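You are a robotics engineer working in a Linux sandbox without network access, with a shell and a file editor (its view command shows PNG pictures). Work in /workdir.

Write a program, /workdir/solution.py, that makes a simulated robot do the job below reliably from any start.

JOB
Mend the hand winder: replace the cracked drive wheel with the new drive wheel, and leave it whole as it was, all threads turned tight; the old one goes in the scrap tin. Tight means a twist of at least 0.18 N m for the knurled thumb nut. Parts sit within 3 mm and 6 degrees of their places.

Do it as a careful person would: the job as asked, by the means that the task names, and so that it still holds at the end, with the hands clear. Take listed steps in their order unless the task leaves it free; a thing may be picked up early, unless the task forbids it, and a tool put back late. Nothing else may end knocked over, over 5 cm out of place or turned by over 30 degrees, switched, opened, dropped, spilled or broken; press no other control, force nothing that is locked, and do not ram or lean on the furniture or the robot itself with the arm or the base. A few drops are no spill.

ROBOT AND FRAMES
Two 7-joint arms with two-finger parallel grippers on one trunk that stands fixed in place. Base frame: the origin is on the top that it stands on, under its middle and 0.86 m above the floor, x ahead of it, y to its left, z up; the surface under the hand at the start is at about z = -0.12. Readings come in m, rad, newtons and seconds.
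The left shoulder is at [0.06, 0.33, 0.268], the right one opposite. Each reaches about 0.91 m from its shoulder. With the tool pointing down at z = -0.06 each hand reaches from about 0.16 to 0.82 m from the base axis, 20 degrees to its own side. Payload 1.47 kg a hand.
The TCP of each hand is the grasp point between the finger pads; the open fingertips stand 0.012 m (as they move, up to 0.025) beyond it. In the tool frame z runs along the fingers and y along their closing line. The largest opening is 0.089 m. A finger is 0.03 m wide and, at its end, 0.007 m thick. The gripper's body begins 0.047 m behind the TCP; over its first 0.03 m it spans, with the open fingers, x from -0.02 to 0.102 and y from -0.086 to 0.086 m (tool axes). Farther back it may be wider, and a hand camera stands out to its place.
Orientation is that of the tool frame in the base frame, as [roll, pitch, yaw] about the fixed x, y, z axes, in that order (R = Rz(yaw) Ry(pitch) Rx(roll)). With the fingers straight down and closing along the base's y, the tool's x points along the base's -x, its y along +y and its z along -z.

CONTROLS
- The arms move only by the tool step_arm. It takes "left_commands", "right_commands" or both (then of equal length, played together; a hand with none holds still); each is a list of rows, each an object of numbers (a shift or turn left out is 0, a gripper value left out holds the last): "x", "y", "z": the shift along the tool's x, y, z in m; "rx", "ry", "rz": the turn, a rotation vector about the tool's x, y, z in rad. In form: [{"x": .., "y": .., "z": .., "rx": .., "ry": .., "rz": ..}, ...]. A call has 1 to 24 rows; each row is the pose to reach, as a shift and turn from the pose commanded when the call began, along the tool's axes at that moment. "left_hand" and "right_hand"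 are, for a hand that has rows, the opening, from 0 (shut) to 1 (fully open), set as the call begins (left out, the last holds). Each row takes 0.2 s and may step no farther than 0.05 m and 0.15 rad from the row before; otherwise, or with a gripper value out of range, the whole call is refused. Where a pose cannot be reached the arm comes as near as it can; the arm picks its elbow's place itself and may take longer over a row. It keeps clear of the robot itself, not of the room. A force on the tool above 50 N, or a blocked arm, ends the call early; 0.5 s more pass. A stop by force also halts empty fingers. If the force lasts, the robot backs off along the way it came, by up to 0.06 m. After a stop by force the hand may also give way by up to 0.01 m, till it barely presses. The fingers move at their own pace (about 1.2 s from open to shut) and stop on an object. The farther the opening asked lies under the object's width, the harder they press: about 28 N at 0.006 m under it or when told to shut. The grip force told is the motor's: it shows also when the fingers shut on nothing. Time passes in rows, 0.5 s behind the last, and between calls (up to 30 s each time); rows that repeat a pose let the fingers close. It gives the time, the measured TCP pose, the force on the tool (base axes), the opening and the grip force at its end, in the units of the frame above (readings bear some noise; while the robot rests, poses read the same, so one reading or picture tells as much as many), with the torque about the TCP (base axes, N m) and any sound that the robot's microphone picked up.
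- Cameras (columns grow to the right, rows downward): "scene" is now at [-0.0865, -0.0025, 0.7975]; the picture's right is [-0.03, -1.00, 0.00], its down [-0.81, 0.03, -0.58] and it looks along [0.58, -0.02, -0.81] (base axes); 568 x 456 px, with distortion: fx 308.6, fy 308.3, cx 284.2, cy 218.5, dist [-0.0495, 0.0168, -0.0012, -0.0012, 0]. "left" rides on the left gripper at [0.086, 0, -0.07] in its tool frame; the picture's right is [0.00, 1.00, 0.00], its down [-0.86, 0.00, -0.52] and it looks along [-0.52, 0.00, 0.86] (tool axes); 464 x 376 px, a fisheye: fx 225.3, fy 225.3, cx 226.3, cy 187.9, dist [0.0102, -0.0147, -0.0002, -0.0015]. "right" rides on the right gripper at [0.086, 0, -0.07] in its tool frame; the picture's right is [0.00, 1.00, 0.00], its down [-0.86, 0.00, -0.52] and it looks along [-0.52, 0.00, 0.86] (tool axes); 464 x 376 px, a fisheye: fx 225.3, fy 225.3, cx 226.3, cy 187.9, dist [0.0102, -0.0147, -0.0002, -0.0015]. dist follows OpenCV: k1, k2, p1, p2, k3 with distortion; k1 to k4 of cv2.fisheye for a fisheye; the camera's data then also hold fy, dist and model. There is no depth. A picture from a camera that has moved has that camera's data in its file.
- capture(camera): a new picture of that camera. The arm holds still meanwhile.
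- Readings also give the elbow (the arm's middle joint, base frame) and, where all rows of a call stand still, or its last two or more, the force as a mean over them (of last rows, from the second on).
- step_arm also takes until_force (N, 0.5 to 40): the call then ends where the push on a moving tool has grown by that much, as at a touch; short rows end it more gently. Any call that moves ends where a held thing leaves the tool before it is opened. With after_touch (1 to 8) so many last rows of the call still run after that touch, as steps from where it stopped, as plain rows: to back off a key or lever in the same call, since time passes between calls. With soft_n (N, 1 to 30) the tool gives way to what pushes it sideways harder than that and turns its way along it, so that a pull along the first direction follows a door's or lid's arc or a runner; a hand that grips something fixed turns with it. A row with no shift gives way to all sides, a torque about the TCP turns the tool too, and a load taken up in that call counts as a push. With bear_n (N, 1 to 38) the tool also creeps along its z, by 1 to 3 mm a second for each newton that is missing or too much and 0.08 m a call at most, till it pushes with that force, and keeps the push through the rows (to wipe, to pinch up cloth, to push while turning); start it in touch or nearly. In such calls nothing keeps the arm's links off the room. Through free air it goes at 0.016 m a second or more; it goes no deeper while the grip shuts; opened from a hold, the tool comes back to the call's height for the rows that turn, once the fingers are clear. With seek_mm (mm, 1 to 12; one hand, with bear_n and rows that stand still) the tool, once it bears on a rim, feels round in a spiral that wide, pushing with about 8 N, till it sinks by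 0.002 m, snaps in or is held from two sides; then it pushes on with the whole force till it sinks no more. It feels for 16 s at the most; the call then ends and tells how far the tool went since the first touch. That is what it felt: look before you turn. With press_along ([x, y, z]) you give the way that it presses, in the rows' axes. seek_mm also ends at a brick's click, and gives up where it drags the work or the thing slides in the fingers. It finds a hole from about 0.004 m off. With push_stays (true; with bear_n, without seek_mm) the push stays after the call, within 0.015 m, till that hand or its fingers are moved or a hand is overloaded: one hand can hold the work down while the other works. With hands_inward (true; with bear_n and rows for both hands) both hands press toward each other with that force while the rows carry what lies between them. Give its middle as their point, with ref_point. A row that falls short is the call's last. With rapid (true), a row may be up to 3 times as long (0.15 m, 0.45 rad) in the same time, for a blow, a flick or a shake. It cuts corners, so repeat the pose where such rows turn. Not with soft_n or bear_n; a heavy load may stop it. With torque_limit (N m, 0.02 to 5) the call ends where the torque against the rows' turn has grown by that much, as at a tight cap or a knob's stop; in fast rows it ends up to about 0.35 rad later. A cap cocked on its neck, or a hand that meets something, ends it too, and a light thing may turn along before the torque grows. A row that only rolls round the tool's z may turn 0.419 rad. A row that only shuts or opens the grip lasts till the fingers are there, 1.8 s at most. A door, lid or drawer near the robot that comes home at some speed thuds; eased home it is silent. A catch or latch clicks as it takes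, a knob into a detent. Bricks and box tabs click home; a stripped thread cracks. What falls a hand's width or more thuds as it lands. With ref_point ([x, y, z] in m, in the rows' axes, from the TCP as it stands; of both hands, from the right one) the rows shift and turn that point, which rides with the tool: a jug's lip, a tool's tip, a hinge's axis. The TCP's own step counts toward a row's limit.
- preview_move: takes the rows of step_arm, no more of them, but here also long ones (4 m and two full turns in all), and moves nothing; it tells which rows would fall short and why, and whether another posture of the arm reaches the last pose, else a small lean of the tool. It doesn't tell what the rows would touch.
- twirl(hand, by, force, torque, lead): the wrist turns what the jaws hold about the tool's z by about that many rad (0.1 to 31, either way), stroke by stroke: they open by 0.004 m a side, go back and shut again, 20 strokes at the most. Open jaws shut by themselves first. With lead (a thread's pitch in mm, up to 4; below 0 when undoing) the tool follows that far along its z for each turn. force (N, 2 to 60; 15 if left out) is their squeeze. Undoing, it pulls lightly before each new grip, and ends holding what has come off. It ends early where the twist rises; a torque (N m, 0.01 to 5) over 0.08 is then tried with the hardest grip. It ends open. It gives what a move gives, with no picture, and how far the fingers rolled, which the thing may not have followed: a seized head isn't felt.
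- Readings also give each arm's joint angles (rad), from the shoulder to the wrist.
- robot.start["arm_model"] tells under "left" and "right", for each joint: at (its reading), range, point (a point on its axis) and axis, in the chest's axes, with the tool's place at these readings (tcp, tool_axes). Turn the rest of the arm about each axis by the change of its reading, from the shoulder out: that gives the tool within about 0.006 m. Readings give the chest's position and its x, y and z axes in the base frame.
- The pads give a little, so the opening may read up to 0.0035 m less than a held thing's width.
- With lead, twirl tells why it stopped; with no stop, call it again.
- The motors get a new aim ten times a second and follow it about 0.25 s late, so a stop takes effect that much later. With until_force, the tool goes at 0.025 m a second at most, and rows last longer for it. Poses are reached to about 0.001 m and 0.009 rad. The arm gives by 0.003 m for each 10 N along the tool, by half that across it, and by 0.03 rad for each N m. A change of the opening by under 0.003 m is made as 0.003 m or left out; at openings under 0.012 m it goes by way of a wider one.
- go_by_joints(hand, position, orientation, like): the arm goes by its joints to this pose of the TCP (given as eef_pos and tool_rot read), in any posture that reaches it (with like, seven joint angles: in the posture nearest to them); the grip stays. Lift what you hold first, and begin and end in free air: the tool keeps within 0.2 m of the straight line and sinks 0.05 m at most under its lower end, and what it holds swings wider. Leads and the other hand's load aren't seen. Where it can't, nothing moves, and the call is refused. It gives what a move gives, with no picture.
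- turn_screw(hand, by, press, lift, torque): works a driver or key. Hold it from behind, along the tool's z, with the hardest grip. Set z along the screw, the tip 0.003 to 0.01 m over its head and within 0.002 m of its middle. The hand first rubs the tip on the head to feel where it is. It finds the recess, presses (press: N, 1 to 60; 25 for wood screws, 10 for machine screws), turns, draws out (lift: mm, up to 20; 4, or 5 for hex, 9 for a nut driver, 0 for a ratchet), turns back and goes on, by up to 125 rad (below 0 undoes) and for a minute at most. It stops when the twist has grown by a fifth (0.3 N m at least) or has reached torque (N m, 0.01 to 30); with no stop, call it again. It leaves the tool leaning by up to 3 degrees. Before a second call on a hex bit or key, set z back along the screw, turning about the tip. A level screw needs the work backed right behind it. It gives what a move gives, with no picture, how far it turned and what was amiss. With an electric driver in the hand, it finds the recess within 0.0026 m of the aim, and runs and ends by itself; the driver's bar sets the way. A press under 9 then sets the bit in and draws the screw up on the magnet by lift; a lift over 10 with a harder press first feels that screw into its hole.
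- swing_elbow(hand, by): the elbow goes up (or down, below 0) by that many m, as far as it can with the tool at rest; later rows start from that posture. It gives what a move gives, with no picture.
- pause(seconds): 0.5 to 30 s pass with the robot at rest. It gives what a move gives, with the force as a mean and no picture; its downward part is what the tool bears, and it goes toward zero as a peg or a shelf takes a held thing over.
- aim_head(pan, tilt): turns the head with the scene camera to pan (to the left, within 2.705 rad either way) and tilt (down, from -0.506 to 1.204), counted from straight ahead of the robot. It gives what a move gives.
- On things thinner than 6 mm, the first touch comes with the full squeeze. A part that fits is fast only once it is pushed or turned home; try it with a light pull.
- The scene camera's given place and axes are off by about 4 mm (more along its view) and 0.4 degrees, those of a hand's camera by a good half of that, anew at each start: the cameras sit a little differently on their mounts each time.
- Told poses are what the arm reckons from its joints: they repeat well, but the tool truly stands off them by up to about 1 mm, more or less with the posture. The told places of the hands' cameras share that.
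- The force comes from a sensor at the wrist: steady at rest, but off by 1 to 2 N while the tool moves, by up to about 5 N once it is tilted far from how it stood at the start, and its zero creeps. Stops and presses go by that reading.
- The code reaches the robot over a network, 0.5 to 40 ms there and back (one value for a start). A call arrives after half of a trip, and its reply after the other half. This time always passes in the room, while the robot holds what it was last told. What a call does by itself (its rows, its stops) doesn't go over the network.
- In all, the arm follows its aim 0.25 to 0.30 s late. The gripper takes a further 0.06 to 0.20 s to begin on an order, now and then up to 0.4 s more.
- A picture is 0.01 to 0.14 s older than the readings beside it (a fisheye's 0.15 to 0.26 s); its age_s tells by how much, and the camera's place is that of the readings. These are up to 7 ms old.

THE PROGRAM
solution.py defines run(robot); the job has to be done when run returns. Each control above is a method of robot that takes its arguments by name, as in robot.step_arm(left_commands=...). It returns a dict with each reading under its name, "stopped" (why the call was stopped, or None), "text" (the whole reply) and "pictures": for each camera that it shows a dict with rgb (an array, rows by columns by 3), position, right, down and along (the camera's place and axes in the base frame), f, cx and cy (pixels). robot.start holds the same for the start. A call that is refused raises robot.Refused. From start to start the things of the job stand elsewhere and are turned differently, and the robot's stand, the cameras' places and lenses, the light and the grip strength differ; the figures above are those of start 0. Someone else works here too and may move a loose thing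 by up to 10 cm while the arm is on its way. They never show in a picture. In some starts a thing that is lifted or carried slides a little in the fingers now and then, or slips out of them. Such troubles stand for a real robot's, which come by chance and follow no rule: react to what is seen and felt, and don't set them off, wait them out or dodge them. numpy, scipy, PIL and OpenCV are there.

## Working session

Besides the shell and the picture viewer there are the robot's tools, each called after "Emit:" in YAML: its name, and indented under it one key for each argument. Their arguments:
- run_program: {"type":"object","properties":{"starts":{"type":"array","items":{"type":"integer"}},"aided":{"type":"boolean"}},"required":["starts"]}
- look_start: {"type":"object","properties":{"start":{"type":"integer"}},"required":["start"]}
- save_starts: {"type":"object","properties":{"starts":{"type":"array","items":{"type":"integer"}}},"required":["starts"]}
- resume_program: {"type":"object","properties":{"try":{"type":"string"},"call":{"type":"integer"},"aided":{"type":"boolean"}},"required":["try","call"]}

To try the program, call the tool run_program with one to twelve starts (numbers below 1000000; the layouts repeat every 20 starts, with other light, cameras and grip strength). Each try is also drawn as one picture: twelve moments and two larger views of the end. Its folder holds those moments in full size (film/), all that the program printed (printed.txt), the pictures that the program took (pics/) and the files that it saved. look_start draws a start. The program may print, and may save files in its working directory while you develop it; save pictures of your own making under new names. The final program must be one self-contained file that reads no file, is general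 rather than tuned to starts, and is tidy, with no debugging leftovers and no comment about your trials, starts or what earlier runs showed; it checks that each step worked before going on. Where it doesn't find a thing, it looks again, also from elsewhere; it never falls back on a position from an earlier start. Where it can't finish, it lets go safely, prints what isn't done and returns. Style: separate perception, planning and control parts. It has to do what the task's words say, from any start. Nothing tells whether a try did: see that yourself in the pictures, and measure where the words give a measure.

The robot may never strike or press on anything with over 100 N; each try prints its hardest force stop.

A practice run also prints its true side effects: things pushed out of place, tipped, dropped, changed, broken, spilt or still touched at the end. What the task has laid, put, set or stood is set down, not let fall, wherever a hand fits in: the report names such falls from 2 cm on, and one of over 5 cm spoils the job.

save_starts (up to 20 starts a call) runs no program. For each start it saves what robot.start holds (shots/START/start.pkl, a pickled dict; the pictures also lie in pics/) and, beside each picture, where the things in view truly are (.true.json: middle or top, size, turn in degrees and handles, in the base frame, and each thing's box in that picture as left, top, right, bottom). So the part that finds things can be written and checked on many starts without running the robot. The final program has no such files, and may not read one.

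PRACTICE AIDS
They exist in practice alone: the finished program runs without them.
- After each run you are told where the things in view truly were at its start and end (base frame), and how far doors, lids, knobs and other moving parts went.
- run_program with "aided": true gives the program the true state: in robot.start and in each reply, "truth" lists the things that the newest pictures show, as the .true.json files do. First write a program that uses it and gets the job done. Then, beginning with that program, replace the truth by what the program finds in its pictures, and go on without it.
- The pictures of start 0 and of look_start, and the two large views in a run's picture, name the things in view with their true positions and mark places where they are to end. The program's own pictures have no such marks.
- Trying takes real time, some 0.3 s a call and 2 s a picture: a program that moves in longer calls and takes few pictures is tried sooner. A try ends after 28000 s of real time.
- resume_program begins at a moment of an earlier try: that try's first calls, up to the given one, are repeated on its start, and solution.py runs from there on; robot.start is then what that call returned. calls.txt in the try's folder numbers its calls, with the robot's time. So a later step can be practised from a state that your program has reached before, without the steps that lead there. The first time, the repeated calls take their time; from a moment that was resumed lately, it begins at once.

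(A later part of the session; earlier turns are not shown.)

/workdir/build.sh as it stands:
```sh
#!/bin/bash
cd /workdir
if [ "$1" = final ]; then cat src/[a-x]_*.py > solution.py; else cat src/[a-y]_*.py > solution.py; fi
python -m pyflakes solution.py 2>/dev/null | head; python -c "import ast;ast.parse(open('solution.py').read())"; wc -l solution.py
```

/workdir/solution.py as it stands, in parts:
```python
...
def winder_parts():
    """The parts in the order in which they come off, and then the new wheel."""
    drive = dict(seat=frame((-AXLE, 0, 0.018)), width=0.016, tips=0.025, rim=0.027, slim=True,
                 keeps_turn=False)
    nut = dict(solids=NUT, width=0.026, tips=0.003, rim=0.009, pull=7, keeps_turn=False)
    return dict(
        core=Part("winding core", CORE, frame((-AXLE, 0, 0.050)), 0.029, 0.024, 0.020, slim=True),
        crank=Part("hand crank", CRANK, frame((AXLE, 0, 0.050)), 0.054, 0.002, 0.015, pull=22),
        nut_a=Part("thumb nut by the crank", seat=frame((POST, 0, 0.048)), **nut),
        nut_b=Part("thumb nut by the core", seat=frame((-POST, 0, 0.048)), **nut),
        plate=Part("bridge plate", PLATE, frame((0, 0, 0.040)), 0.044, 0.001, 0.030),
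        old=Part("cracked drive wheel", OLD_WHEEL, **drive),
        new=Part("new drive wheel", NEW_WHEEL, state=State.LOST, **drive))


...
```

```bash
cd /workdir; ./build.sh final; python lint.py; awk 'length>105' solution.py; for s in 20 28; do echo "== $s"; grep -E '## (@[0-9]+ (FOUND|DROP|TROUBLE)|hunt)' runs/047_start$s/steps.txt | awk -v s=$s '{ if (/DROP/) n++; if ((s==20 && n>=4) || (s==28 && n>=5)) print }' | cut -c4-150 | sed 's/thumb nut by the/nut/; s/ yaw [^ ]*//' | head -48; done
```

```text
2034 solution.py
once: []
undefined: set()
unknown global top self
no docstring: ['__init__']
== 20
@337 DROP ('nut_b', 'tray', -15, 0.0)
@342 TROUBLE dropped
hunt nut core 0.51 [517.1, -406.8, -100.3] err [-0.7, -0.9, -0.8] tilt 86/86
hunt nut core 0.53 [516.9, -406.5, -100.4] err [-0.9, -0.8, -0.7] tilt 84/86
hunt nut core 0.11 [325.3, -65.7, -99.3] err [-220.0, 295.5, 0.4] tilt 122/0
hunt nut core 0.15 [377.2, 52.3, -69.4] err [-168.0, 410.5, 29.6] tilt 129/0
@423 FOUND nut core FALLEN [305.1, -49.0, 11.5] err [-0.9, -0.8, -0.7] tilt 84/86
@434 TROUBLE the fingers met something on their way to the nut core
@460 TROUBLE the fingers met something on their way to the nut core
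@486 TROUBLE the fingers met something on their way to the nut core
@512 TROUBLE the fingers met something on their way to the nut core
@535 TROUBLE the fingers met something on their way to the nut core
@564 TROUBLE the nut core slipped out of the fingers
hunt nut core 0.64 [504.9, -379.8, -113.4] err [-0.3, -0.7, -1.4] tilt 2/0
@585 FOUND nut core FALLEN [279.3, -62.8, -1.5] err [-0.3, -0.7, -1.4] tilt 2/0
@587 TROUBLE the fingers met something on their way to the nut core
== 28
@789 DROP ('plate', 'free', 2, 0.0)
@794 TROUBLE dropped
hunt bridge plate 0.82 [738.0, -233.6, -112.4] err [0.5, 0.4, -0.7] tilt 22/21
@813 FOUND bridge plate FALLEN [132.8, 170.3, -0.4] err [0.5, 0.4, -0.7] tilt 22/21
hunt bridge plate 0.38 [746.1, -209.4, -111.4] err [1.8, 0.6, 2.3] tilt 25/14
hunt bridge plate 0.38 [746.3, -208.6, -110.8] err [2.0, 1.3, 2.8] tilt 25/14
hunt bridge plate 0.73 [745.3, -209.9, -114.0] err [0.3, 0.1, -0.1] tilt 15/14
@864 FOUND bridge plate FALLEN [109.0, 177.7, -2.0] err [0.3, 0.1, -0.1] tilt 15/14
hunt bridge plate 0.39 [745.6, -204.1, -110.7] err [1.3, -0.1, 2.9] tilt 25/14
hunt bridge plate 0.39 [746.5, -203.8, -111.0] err [2.2, 0.2, 2.6] tilt 25/14
hunt bridge plate 0.72 [745.5, -204.6, -114.8] err [0.5, -0.6, -0.9] tilt 15/14
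@915 FOUND bridge plate FALLEN [103.7, 178.0, -2.8] err [0.5, -0.6, -0.9] tilt 15/14
hunt bridge plate 0.38 [745.9, -204.4, -111.2] err [1.6, -0.4, 2.4] tilt 25/14
hunt bridge plate 0.35 [746.6, -203.2, -111.0] err [2.3, 0.8, 2.6] tilt 25/14
hunt bridge plate 0.76 [745.3, -204.7, -114.6] err [0.3, -0.7, -0.7] tilt 15/14
@967 FOUND bridge plate FALLEN [103.8, 177.8, -2.6] err [0.3, -0.7, -0.7] tilt 15/14
hunt bridge plate 0.39 [746.0, -204.0, -111.1] err [1.7, -0.1, 2.5] tilt 25/14
hunt bridge plate 0.36 [746.6, -203.4, -110.9] err [2.3, 0.6, 2.7] tilt 25/14
hunt bridge plate 0.72 [745.7, -204.5, -114.7] err [0.7, -0.5, -0.8] tilt 15/14
@1016 FOUND bridge plate FALLEN [103.6, 178.1, -2.7] err [0.7, -0.5, -0.8] tilt 15/14
hunt hand crank 0.42 [654.9, -278.5, -113.0] err [0.1, -0.4, -1.0] tilt 1/0
hunt hand crank 0.08 [458.0, 203.3, -71.9] err [-197.4, 462.5, 18.8] tilt 97/0
@1037 FOUND hand crank LOOSE [177.2, 88.5, -1.0] err [0.1, -0.4, -1.0] tilt 1/0
hunt bridge plate 0.41 [754.7, -206.3, -111.9] err [1.1, -0.4, 1.9] tilt 20/9
hunt nut crank 0.62 [655.0, -363.6, -112.7] err [-0.2, -0.5, -0.7] tilt 2/0
@1064 FOUND nut crank LOOSE [263.0, 87.8, -0.7] err [-0.2, -0.5, -0.7] tilt 2/0
hunt bridge plate 0.37 [755.2, -205.5, -111.7] err [1.5, 0.4, 2.0] tilt 20/9
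hunt bridge plate 0.63 [752.8, -206.3, -114.2] err [-1.6, -0.3, -0.3] tilt 9/9
@1092 FOUND bridge plate FALLEN [105.6, 185.2, -2.2] err [-1.6, -0.3, -0.3] tilt 9/9
hunt bridge plate 0.4 [756.0, -204.5, -111.7] err [1.4, -0.6, 3.1] tilt 20/8
hunt nut crank 0.6 [655.4, -364.1, -112.9] err [0.2, -0.9, -0.9] tilt 2/0
@1114 FOUND nut crank LOOSE [263.7, 87.8, -0.9] err [0.2, -0.9, -0.9] tilt 2/0
hunt bridge plate 0.4 [755.9, -203.7, -111.2] err [1.3, 0.2, 3.5] tilt 20/8
hunt bridge plate 0.68 [755.7, -204.7, -115.0] err [0.3, -0.8, -0.0] tilt 9/8
@1142 FOUND bridge plate FALLEN [104.0, 187.9, -3.0] err [0.3, -0.8, -0.0] tilt 9/8
hunt bridge plate 0.74 [761.8, -203.8, -115.9] err [0.4, 0.2, -0.9] tilt 9/8
@1168 FOUND bridge plate FALLEN [103.4, 193.9, -3.9] err [0.4, 0.2, -0.9] tilt 9/8
hunt bridge plate 0.35 [768.8, -204.0, -117.0] err [0.6, -0.0, 2.9] tilt 12/0
@1192 TROUBLE the fallen parts cannot be stood up
hunt bridge plate 0.35 [769.0, -203.8, -117.5] err [0.8, 0.1, 2.4] tilt 12/0
hunt bridge plate 0.36 [768.7, -203.4, -116.8] err [0.6, 0.6, 3.1] tilt 12/0
hunt bridge plate 0.32 [392.9, -94.5, -111.1] err [-379.0, 109.5, 7.6] tilt 46/0
hunt bridge plate 0.22 [394.0, -32.9, -105.9] err [-378.2, 171.2, 12.6] tilt 52/0
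@1258 FOUND bridge plate FALLEN [101.5, 202.2, -4.8] err [0.6, 0.6, 3.1] tilt 12/0
hunt bridge plate 0.35 [768.9, -203.9, -117.4] err [0.7, 0.0, 2.5] tilt 12/0
hunt nut crank 0.91 [655.4, -363.9, -113.0] err [0.2, -0.7, -1.0] tilt 3/0
@1286 FOUND nut crank LOOSE [263.5, 87.9, -1.0] err [0.2, -0.7, -1.0] tilt 3/0
hunt bridge plate 0.33 [578.7, -431.0, -83.2] err [-190.4, -230.6, 34.5] tilt 64/0
```

```bash
cd /workdir && ls && wc -l solution.py && cat src/[a-x]_*.py | diff - solution.py | head -5; grep -n "def follow_clue" -A45 solution.py
```

```text
ba.py
build.sh
cases
dev.py
dv.py
e1.py
e10.py
e11.py
e2.py
e3.py
e4.py
e5.py
e6.py
e7.py
e8.py
e9.py
ed.py
ev.py
exp1.py
exp10.py
exp11.py
exp12.py
exp13.py
exp14.py
exp15.py
exp16.py
exp17.py
exp18.py
exp2.py
exp3.py
exp4.py
exp5.py
exp6.py
exp7.py
exp8.py
exp9.py
explib.py
final_v1.py
fr.py
geo0.py
hc.py
lint.py
lm.py
mk.py
mock.py
mont.py
o1
o2
p0.pkl
p1.pkl
pics
pv.py
r19.sh
res
rl.py
rs.py
runs
sh2.py
shots
show.py
solution.py
src
src_bak1
src_bak2
src_bak3
src_bak4
src_bak5
src_bak6
src_bak7
src_bak8
src_bak9
start0
states.pkl
summ.py
summ.txt
t1.py
t10.py
t11.py
t12.py
t13.py
t14.py
t15.py
t16.py
t17.py
t18.py
t19.py
t2.py
t20.py
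t21.py
t22.py
t23.py
t24.py
t25.py
t26.py
t27.py
t28.py
t29.py
t3.py
t30.py
t31.py
t32.py
t33.py
t34.py
t35.py
t36.py
t37.py
t38.py
t39.py
t4.py
t40.py
t41.py
t42.py
t43.py
t44.py
t45.py
t46.py
t47.py
t48.py
t49.py
t5.py
t6.py
t7.py
t8.py
t9.py
v
2034 solution.py
1019:    def follow_clue(self, part):
1020-        """Take a part that shows nowhere clearly to lie where it matched best, if well enough."""
1021-        score, pose = best_of(part.clues)
1022-        part.clues = ()
1023-        if score > FAINT:
1024-            self.note_found(part, pose)
1025-        return score > FAINT
1026-
1027-    def note_found(self, part, pose):
1028-        """Tell from the pose in which a lost part is found what state it is in."""
1029-        if part.solids is PLATE:    # it looks the same from both sides and from both ends
1030-            flips = [frame(part.middle, axes) @ frame(-part.middle)
1031-                     for axes in map(np.diag, ([1, 1, 1], [1, -1, -1], [-1, 1, -1], [-1, -1, 1]))]
1032-            pose = max((pose @ flip for flip in flips),
1033-                       key=lambda flipped: flipped[2, 2] + flipped[:3, 0] @ part.pose[:3, 0])
1034-        seat, points = self.winder @ part.seat, apply(pose, part.skin)
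1035-        room = min(body.beside(points).min() for body in self.bodies(part))
1036-        part.pose, part.state, part.clues = pose, State.FALLEN, ()
1037-        if part.solids is OLD_WHEEL and self.in_tin(part, pose):
1038-            part.state = State.SCRAPPED
1039-        elif lean_of(pose) < 0.2:
1040-            if apart(pose, seat) < 0.003 and pose[2, 3] < seat[2, 3] + 0.0075:
1041-                part.pose, part.state = seat, State.SEATED
1042-            elif pose[2, 3] < self.level + 0.003 and room > 0.015 and self.off_board(points).max() < 0:
1043-                part.pose, part.state = self.standing(pose), State.LOOSE
1044-
1045-    def see_held(self, view, part, in_hand, slack, sinkings=(0,)):
1046-        """A held part's pose in the tool's frame, from a guess and how far it may have sunk; or None."""
1047-        found = []
1048-        for sinking in sinkings:
1049-            body = Body(part.solids, shifted(view.tool @ in_hand, -sinking * UP), slack)
1050-            fit([view], [body], (6, 5, 4, 3, 2, 2))
1051-            found.append((body.support - 10 * sinking, body))
1052-        body = best_first(found)[0]
1053-        return inverse(view.tool) @ body.pose if body.support > 0.4 else None
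1054-
1055-    def see_grip(self, view, part):
1056-        """Note how a part that still stands at its known height sits between the fingers."""
1057-        in_hand = self.see_held(view, part, part.in_hand, GRIPPED)
1058-        part.in_hand = part.in_hand if in_hand is None else in_hand
1059-        part.looks = self.see_held(view, part, part.in_hand, SLIDING)
1060-
1061-    def see_slide(self, view, part):
1062-        """Follow a held part that has slid in the fingers; False if it can't be made out any more."""
1063-        if part.looks is None:
1064-            return True
```

```bash
cd /workdir && ls -t runs | head -8; grep -n "FAINT\|CLEAR\b" solution.py; grep -n "def hunt" -B2 -A60 solution.py | head -150; for d in $(ls -t runs | head -6); do for f in $(find runs/$d -name printed.txt); do echo "== $f"; grep -i "clue\|score\|match" $f | head -12; done; done
```

```text
047_start28
047_start22
047_start25
047_start20
046_start145
045_start142
044_start150
043_start150
679:CLEAR = 0.55           # the score from which a match of a lost part is believed at once
680:FAINT = 0.2            # the score from which it is believed when there is no better one
803:        if best_of(found)[0] > CLEAR:
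1016:            if score > CLEAR:
1023:        if score > FAINT:
1025:        return score > FAINT
771-
772-
773:def hunt(views, part, bench):
774-    """A part that may lie in any way, from views all round: (score, pose)."""
775-    known = bench.bodies(part)
776-
777-    def levelled(pose):
778-        middle = apply(pose, part.middle)
779-        return upright([*middle[:2], bench.floor(middle)], yaw_of(pose))
780-
781-    def placed(pose):
782-        shifts = np.vstack([lattice(0.006, 0.003) + z * UP for z in np.linspace(-0.01, 0.01, 5)])
783-        score, pose = best_shift(views, Body(part.solids, pose), known, shifts)
784-        return score * resting(part, pose, bench) ** 0.5, pose
785-
786-    def fitted(pose):
787-        body = Body(part.solids, pose, (0.004, 0.004, 0.004, 0.15, 0.15, 0.15))
788-        fit(views, [body, *known], (8, 6, 4, 3, 2, 2))
789-        scores = [match(view, body, known, strict=True) for view in views]
790-        score = np.sum(scores) / max(np.count_nonzero(scores), 3) * body.support
791-        # Away from the board, only what stands out from a plain table is trusted in full.
792-        trust = max(bench.near_board(body.pose[:3, 3]), ramp(clutter(views, body, known), 0.65, 0.45))
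793-        return score * trust * resting(part, body.pose, bench), body.pose
794-
795-    found = []
796-    for guesses in guess_lists(views, part, bench):
797-        poses = best_first(map(fitted, best_first(map(placed, guesses))[:10]))[:3]
798-        poses.append(placed(levelled(poses[0]))[1])
799-        if part.solids is PLATE:    # its two large holes may have been taken for each other
800-            poses += [placed(pose @ frame((x, 0, 0)))[1] for pose in poses[::3]
801-                      for x in (-2 * AXLE, 2 * AXLE)]
802-        found += map(fitted, poses)
803-        if best_of(found)[0] > CLEAR:
804-            break
805-    return best_of(found)
806-
807-
808-
809-ROUGH = (0.02, 0.02, 0, 0, 0, 0.05)           # slack of a large thing that is seen from afar
810-STANDING = (0.004, 0.004, 0, 0, 0, 0.08)      # slack of a thing that stands on a known level
811-PLAY = (0.0007, 0.0007, 0, 0, 0, 0.005)       # slack of a part on its seat
812-LEANING = (0.004, 0.004, 0.003, 0.2, 0.2, 0)  # slack of a wheel that hangs over an edge
813-GRIPPED = (0.002, 0.002, 0, 0, 0, 0.03)       # slack of a part that the fingers have just shut on
814-SLIDING = (0.003, 0.003, 0.004, 0.02, 0.02, 0.1)
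815-SURE = 1.25    # the merit from which a match of the board or the tin is believed
816-
817-
818-class Bench:
819-    """What is known of the things on the bench, kept up to date from pictures."""
820-
821-    def __init__(self):
822-        self.parts = winder_parts()
823-        self.winder = self.board = self.tin = None
824-
825-    @property
826-    def level(self):
827-        return self.winder[2, 3]
828-
829-    def parts_in(self, *states):
830-        return [p for p in self.parts.values() if p.state in states]
831-
832-    def winder_solids(self):
833-        return BASE + [s for p in self.parts_in(State.SEATED) for s in p.on_seat()]
== runs/047_start28/printed.txt
== runs/047_start22/printed.txt
== runs/047_start25/printed.txt
== runs/047_start20/printed.txt
== runs/046_start145/printed.txt
== runs/045_start142/printed.txt
```

```bash
cd /workdir && cat runs/045_start142/printed.txt | head -40; sed -n 995,1026p solution.py; grep -n "follow_clue" -B22 -A10 solution.py | sed -n 40,110p; ls cases | head -30
```

```text
{'core': 'LOOSE', 'crank': 'LOOSE', 'nut_a': 'LOOSE', 'nut_b': 'LOOSE', 'plate': 'SEATED', 'old': 'SCRAPPED', 'new': 'SEATED'}
[62] end
        return [frame([*place[:2], self.level - drop], turn(np.cross(UP, outward) * lean))
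                for drop, lean in stances]

    def see_round(self, views, held):
        """Check the things below views from all round, and hunt in them for lost parts."""
        for view in views:
            if self.fit_winder(views) or self.see_winder(view):
                break
        if apart(self.tin, views[0].tool) < 0.25:
            self.see_tin(*views)
        lost = self.parts_in(State.LOST)
        for part in self.parts_in(State.LOOSE, State.FALLEN):
            if part is not held and apart(part.pose, views[0].tool) < 0.2:
                body, others = Body(part.solids, part.pose), self.bodies(part)
                scores = [match(view, body, others, lattice(0.002, 0.001)) for view in views]
                if np.mean(scores, axis=0).max() < 0.5:
                    part.state = State.LOST
                    lost.append(part)
        for part in lost:
            score, pose = hunt(views, part, self)
            part.clues += ((score, pose),)
            if score > CLEAR:
                self.note_found(part, pose)

    def follow_clue(self, part):
        """Take a part that shows nowhere clearly to lie where it matched best, if well enough."""
        score, pose = best_of(part.clues)
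        part.clues = ()
        if score > FAINT:
            self.note_found(part, pose)
        return score > FAINT

1933-        """Stand up all fallen parts, the uppermost first."""
1934-        for _ in range(8):
1935-            self.search_board()
1936-            fallen = self.bench.parts_in(State.FALLEN)
1937-            if not fallen:
1938-                return
1939-            self.rescue(max(fallen, key=lambda part: Body(part.solids, part.pose).top))
1940-        raise Trouble("the fallen parts cannot be stood up")
1941-
1942-    def search_board(self):
1943-        """Look round over the board, the nearest stretch first, till no part is lost."""
1944-        places = [self.bench.board @ frame((x, 0, 0)) for x in (-0.2, 0, 0.2)]
1945-        places.sort(key=lambda place: apart(place, self.arm.pose))
1946-        while lost := self.bench.parts_in(State.LOST):
1947-            if places:
1948-                place = places.pop(0)
1949-                self.check_round(self.nearest_arm(place), place)
1950:            elif not self.bench.follow_clue(lost[0]):
1951-                raise Trouble(f"the {lost[0].name} is not in sight")
1952-
1953-    def rescue(self, part):
1954-        """Pick up a fallen part as it lies, and stand it up."""
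1955-        grip = self.choose_arm(lambda shoulder: best_rescue(self.bench, shoulder, part))
1956-        if grip is None:
1957-            self.push(part)
1958-            return
1959-        arm, (tool, width, gap) = self.arm, grip
1960-        part.missed += (tool,)
021_21_129_crank.pkl
021_21_276_plate.pkl
021_21_62_core.pkl
021_21_92_core.pkl
021_22_138_crank.pkl
021_22_86_crank.pkl
021_25_305_new.pkl
021_25_337_new.pkl
021_25_413_plate.pkl
021_25_61_core.pkl
021_25_95_core.pkl
021_29_117_crank.pkl
021_29_181_nut_a.pkl
021_29_211_nut_a.pkl
021_29_343_old.pkl
021_29_432_plate.pkl
021_29_464_core.pkl
021_29_82_crank.pkl
021_33_191_nut_b.pkl
021_33_223_nut_b.pkl
021_33_304_new.pkl
021_33_335_new.pkl
021_33_397_plate.pkl
021_34_151_core.pkl
021_34_251_nut_a.pkl
021_34_284_nut_a.pkl
021_34_318_nut_a.pkl
021_34_623_plate.pkl
021_34_63_core.pkl
022_21_30_plate.pkl
```

Emit:
run_program:
  starts: [153]

```text
start 153: the program ran to its end; ended at 1095 s after 612 calls; force stops 0; side effects: none; picture: runs/048_start153/film.png
truly, at the start (base frame, m): large flywheel middle [0.332, 0.129, 0.05], turned -90.0 degrees; drive wheel middle [0.15, -0.128, 0.031], turned -160.0 degrees; bridge plate middle [0.332, 0.1, 0.052], turned -90.0 degrees; winding core middle [0.332, 0.072, 0.089], turned -90.0 degrees; knurled thumb nut middle [0.332, 0.19, 0.064], turned -90.0 degrees; knurled thumb nut middle [0.332, 0.01, 0.064], turned -90.0 degrees; hand crank middle [0.332, 0.129, 0.077], turned -90.0 degrees; cracked drive wheel middle [0.332, 0.072, 0.052], turned -90.0 degrees; scrap tin top [0.407, -0.15, 0.012], turned -90.0 degrees; scrap tin middle [0.407, -0.15, 0.022], turned -90.0 degrees; hand winder leaflet middle [0.592, 0.1, 0.133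], turned -90.0 degrees; winder base middle [0.332, 0.1, 0.037], turned -90.0 degrees; mending board middle [0.322, 0.1, 0.004], turned -90.0 degrees; blue napkin middle [0.414, 0.525, 0.02], its own corners [[0.337, 0.591, 0.004], [0.329, 0.444, 0.006], [0.492, 0.441, 0.004], [0.495, 0.609, 0.022]], 41% lying open; napkin tray middle [0.327, 0.525, 0.02], turned -90.0 degrees; red napkin middle [0.237, 0.522, 0.022], its own corners [[0.157, 0.609, 0.004], [0.177, 0.441, 0.021], [0.323, 0.445, 0.006], [0.317, 0.602, 0.004]], 40% lying open
truly, at the end (base frame, m): large flywheel middle [0.332, 0.129, 0.05], turned -90.0 degrees; drive wheel middle [0.331, 0.071, 0.052], turned 108.0 degrees; bridge plate middle [0.332, 0.099, 0.052], turned -90.0 degrees; winding core middle [0.332, 0.071, 0.089], turned -89.0 degrees; knurled thumb nut middle [0.331, 0.19, 0.064], turned 140.0 degrees; knurled thumb nut middle [0.332, 0.01, 0.064], turned -98.0 degrees; hand crank middle [0.332, 0.129, 0.077], turned -90.0 degrees; cracked drive wheel middle [0.406, -0.149, 0.038], turned 0.0 degrees; scrap tin top [0.407, -0.15, 0.012], turned -90.0 degrees; blue napkin middle [0.414, 0.525, 0.02], its own corners [[0.337, 0.591, 0.004], [0.329, 0.444, 0.006], [0.492, 0.441, 0.004], [0.495, 0.609, 0.022]], 41% lying open; napkin tray middle [0.327, 0.525, 0.02], turned -90.0 degrees; red napkin middle [0.237, 0.522, 0.022], its own corners [[0.157, 0.609, 0.004], [0.177, 0.441, 0.021], [0.323, 0.445, 0.006], [0.317, 0.602, 0.004]], 40% lying open
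Could not put on the bridge plate at this attempt: the bridge plate slipped out of the fingers
Could not put on the thumb nut by the core at this attempt: the fingers did not close on the thumb nut by the core
The winder is mended.
```

```bash
cd /workdir/runs/048_start153; ls -la --time-style=full-iso . | head; ls -la --time-style=full-iso pics | sed -n '4p;$p'; ls pics | wc -l; uptime; grep -n "twirl" calls.txt | tail -8 | cut -c1-260
```

```text
total 1620
drwxr-xr-x   4 agent agent    4096 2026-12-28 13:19:43.117221499 +0000 .
drwxr-xr-x 145 agent agent    4096 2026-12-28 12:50:33.221300085 +0000 ..
-rw-r--r--   1 agent agent   12697 1970-01-01 00:00:00.000000000 +0000 calls.txt
drwxr-xr-x   2 agent agent    4096 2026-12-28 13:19:42.969221506 +0000 film
-rw-r--r--   1 agent agent 1519618 1970-01-01 00:00:00.000000000 +0000 film.png
drwxr-xr-x   2 agent agent    4096 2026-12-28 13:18:37.440605172 +0000 pics
-rw-r--r--   1 agent agent     232 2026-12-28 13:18:50.921223843 +0000 printed.txt
-rw-r--r--   1 agent agent   95734 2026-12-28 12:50:33.232375401 +0000 solution.py
-rw-r--r-- 1 agent agent    274 1970-01-01 00:00:00.000000000 +0000 000_left.json
-rw-r--r-- 1 agent agent 236715 1970-01-01 00:00:00.000000000 +0000 658_left.png
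164
 13:24:55 up 22:56,  0 users,  load average: 0.00, 0.02, 0.07
456:456 826.2 s twirl
539:539 989.3 s twirl
```

View /workdir/runs/048_start153/film.png

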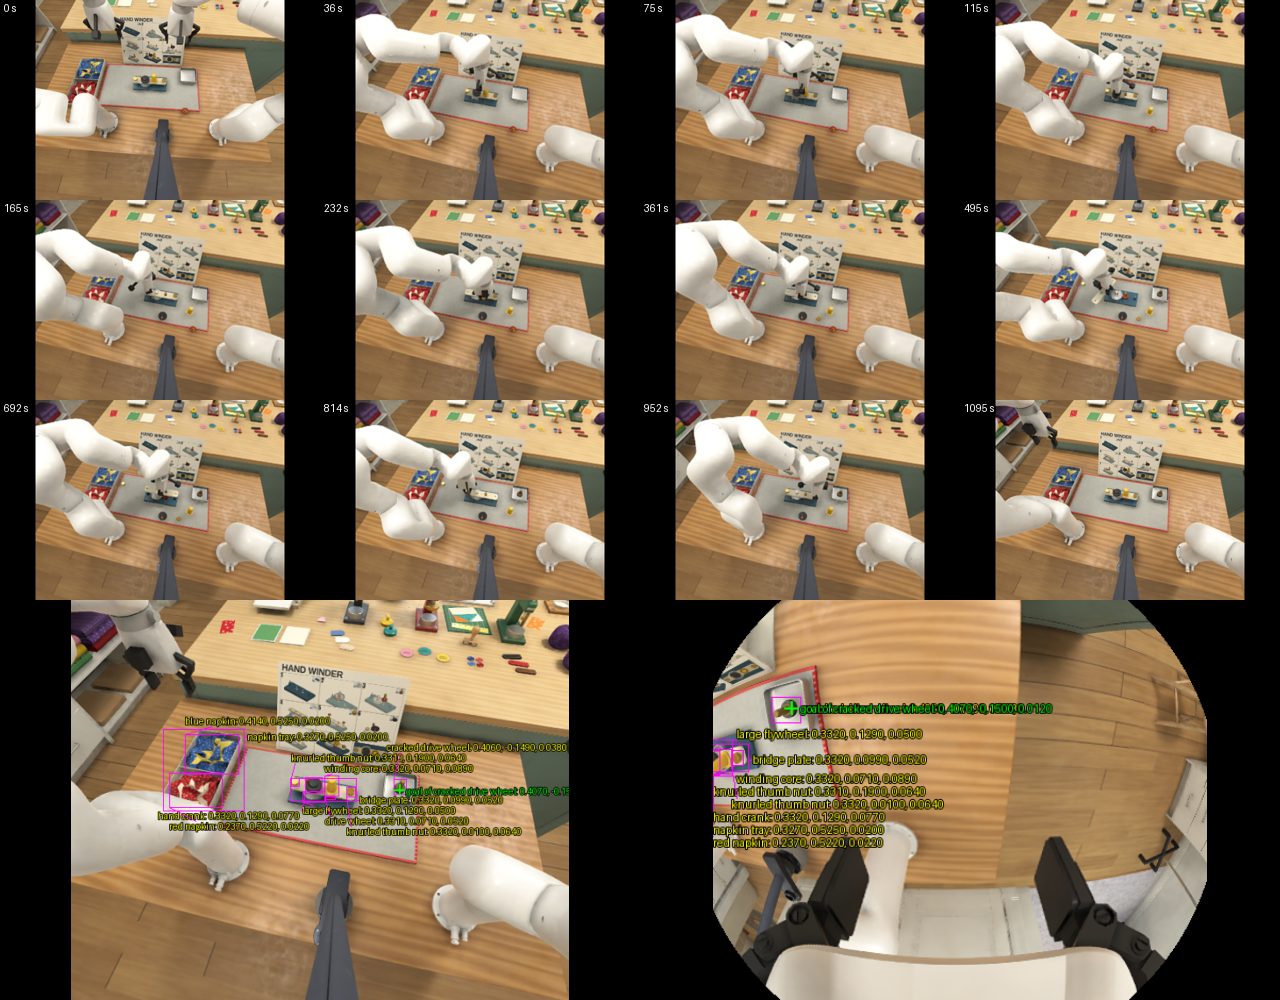

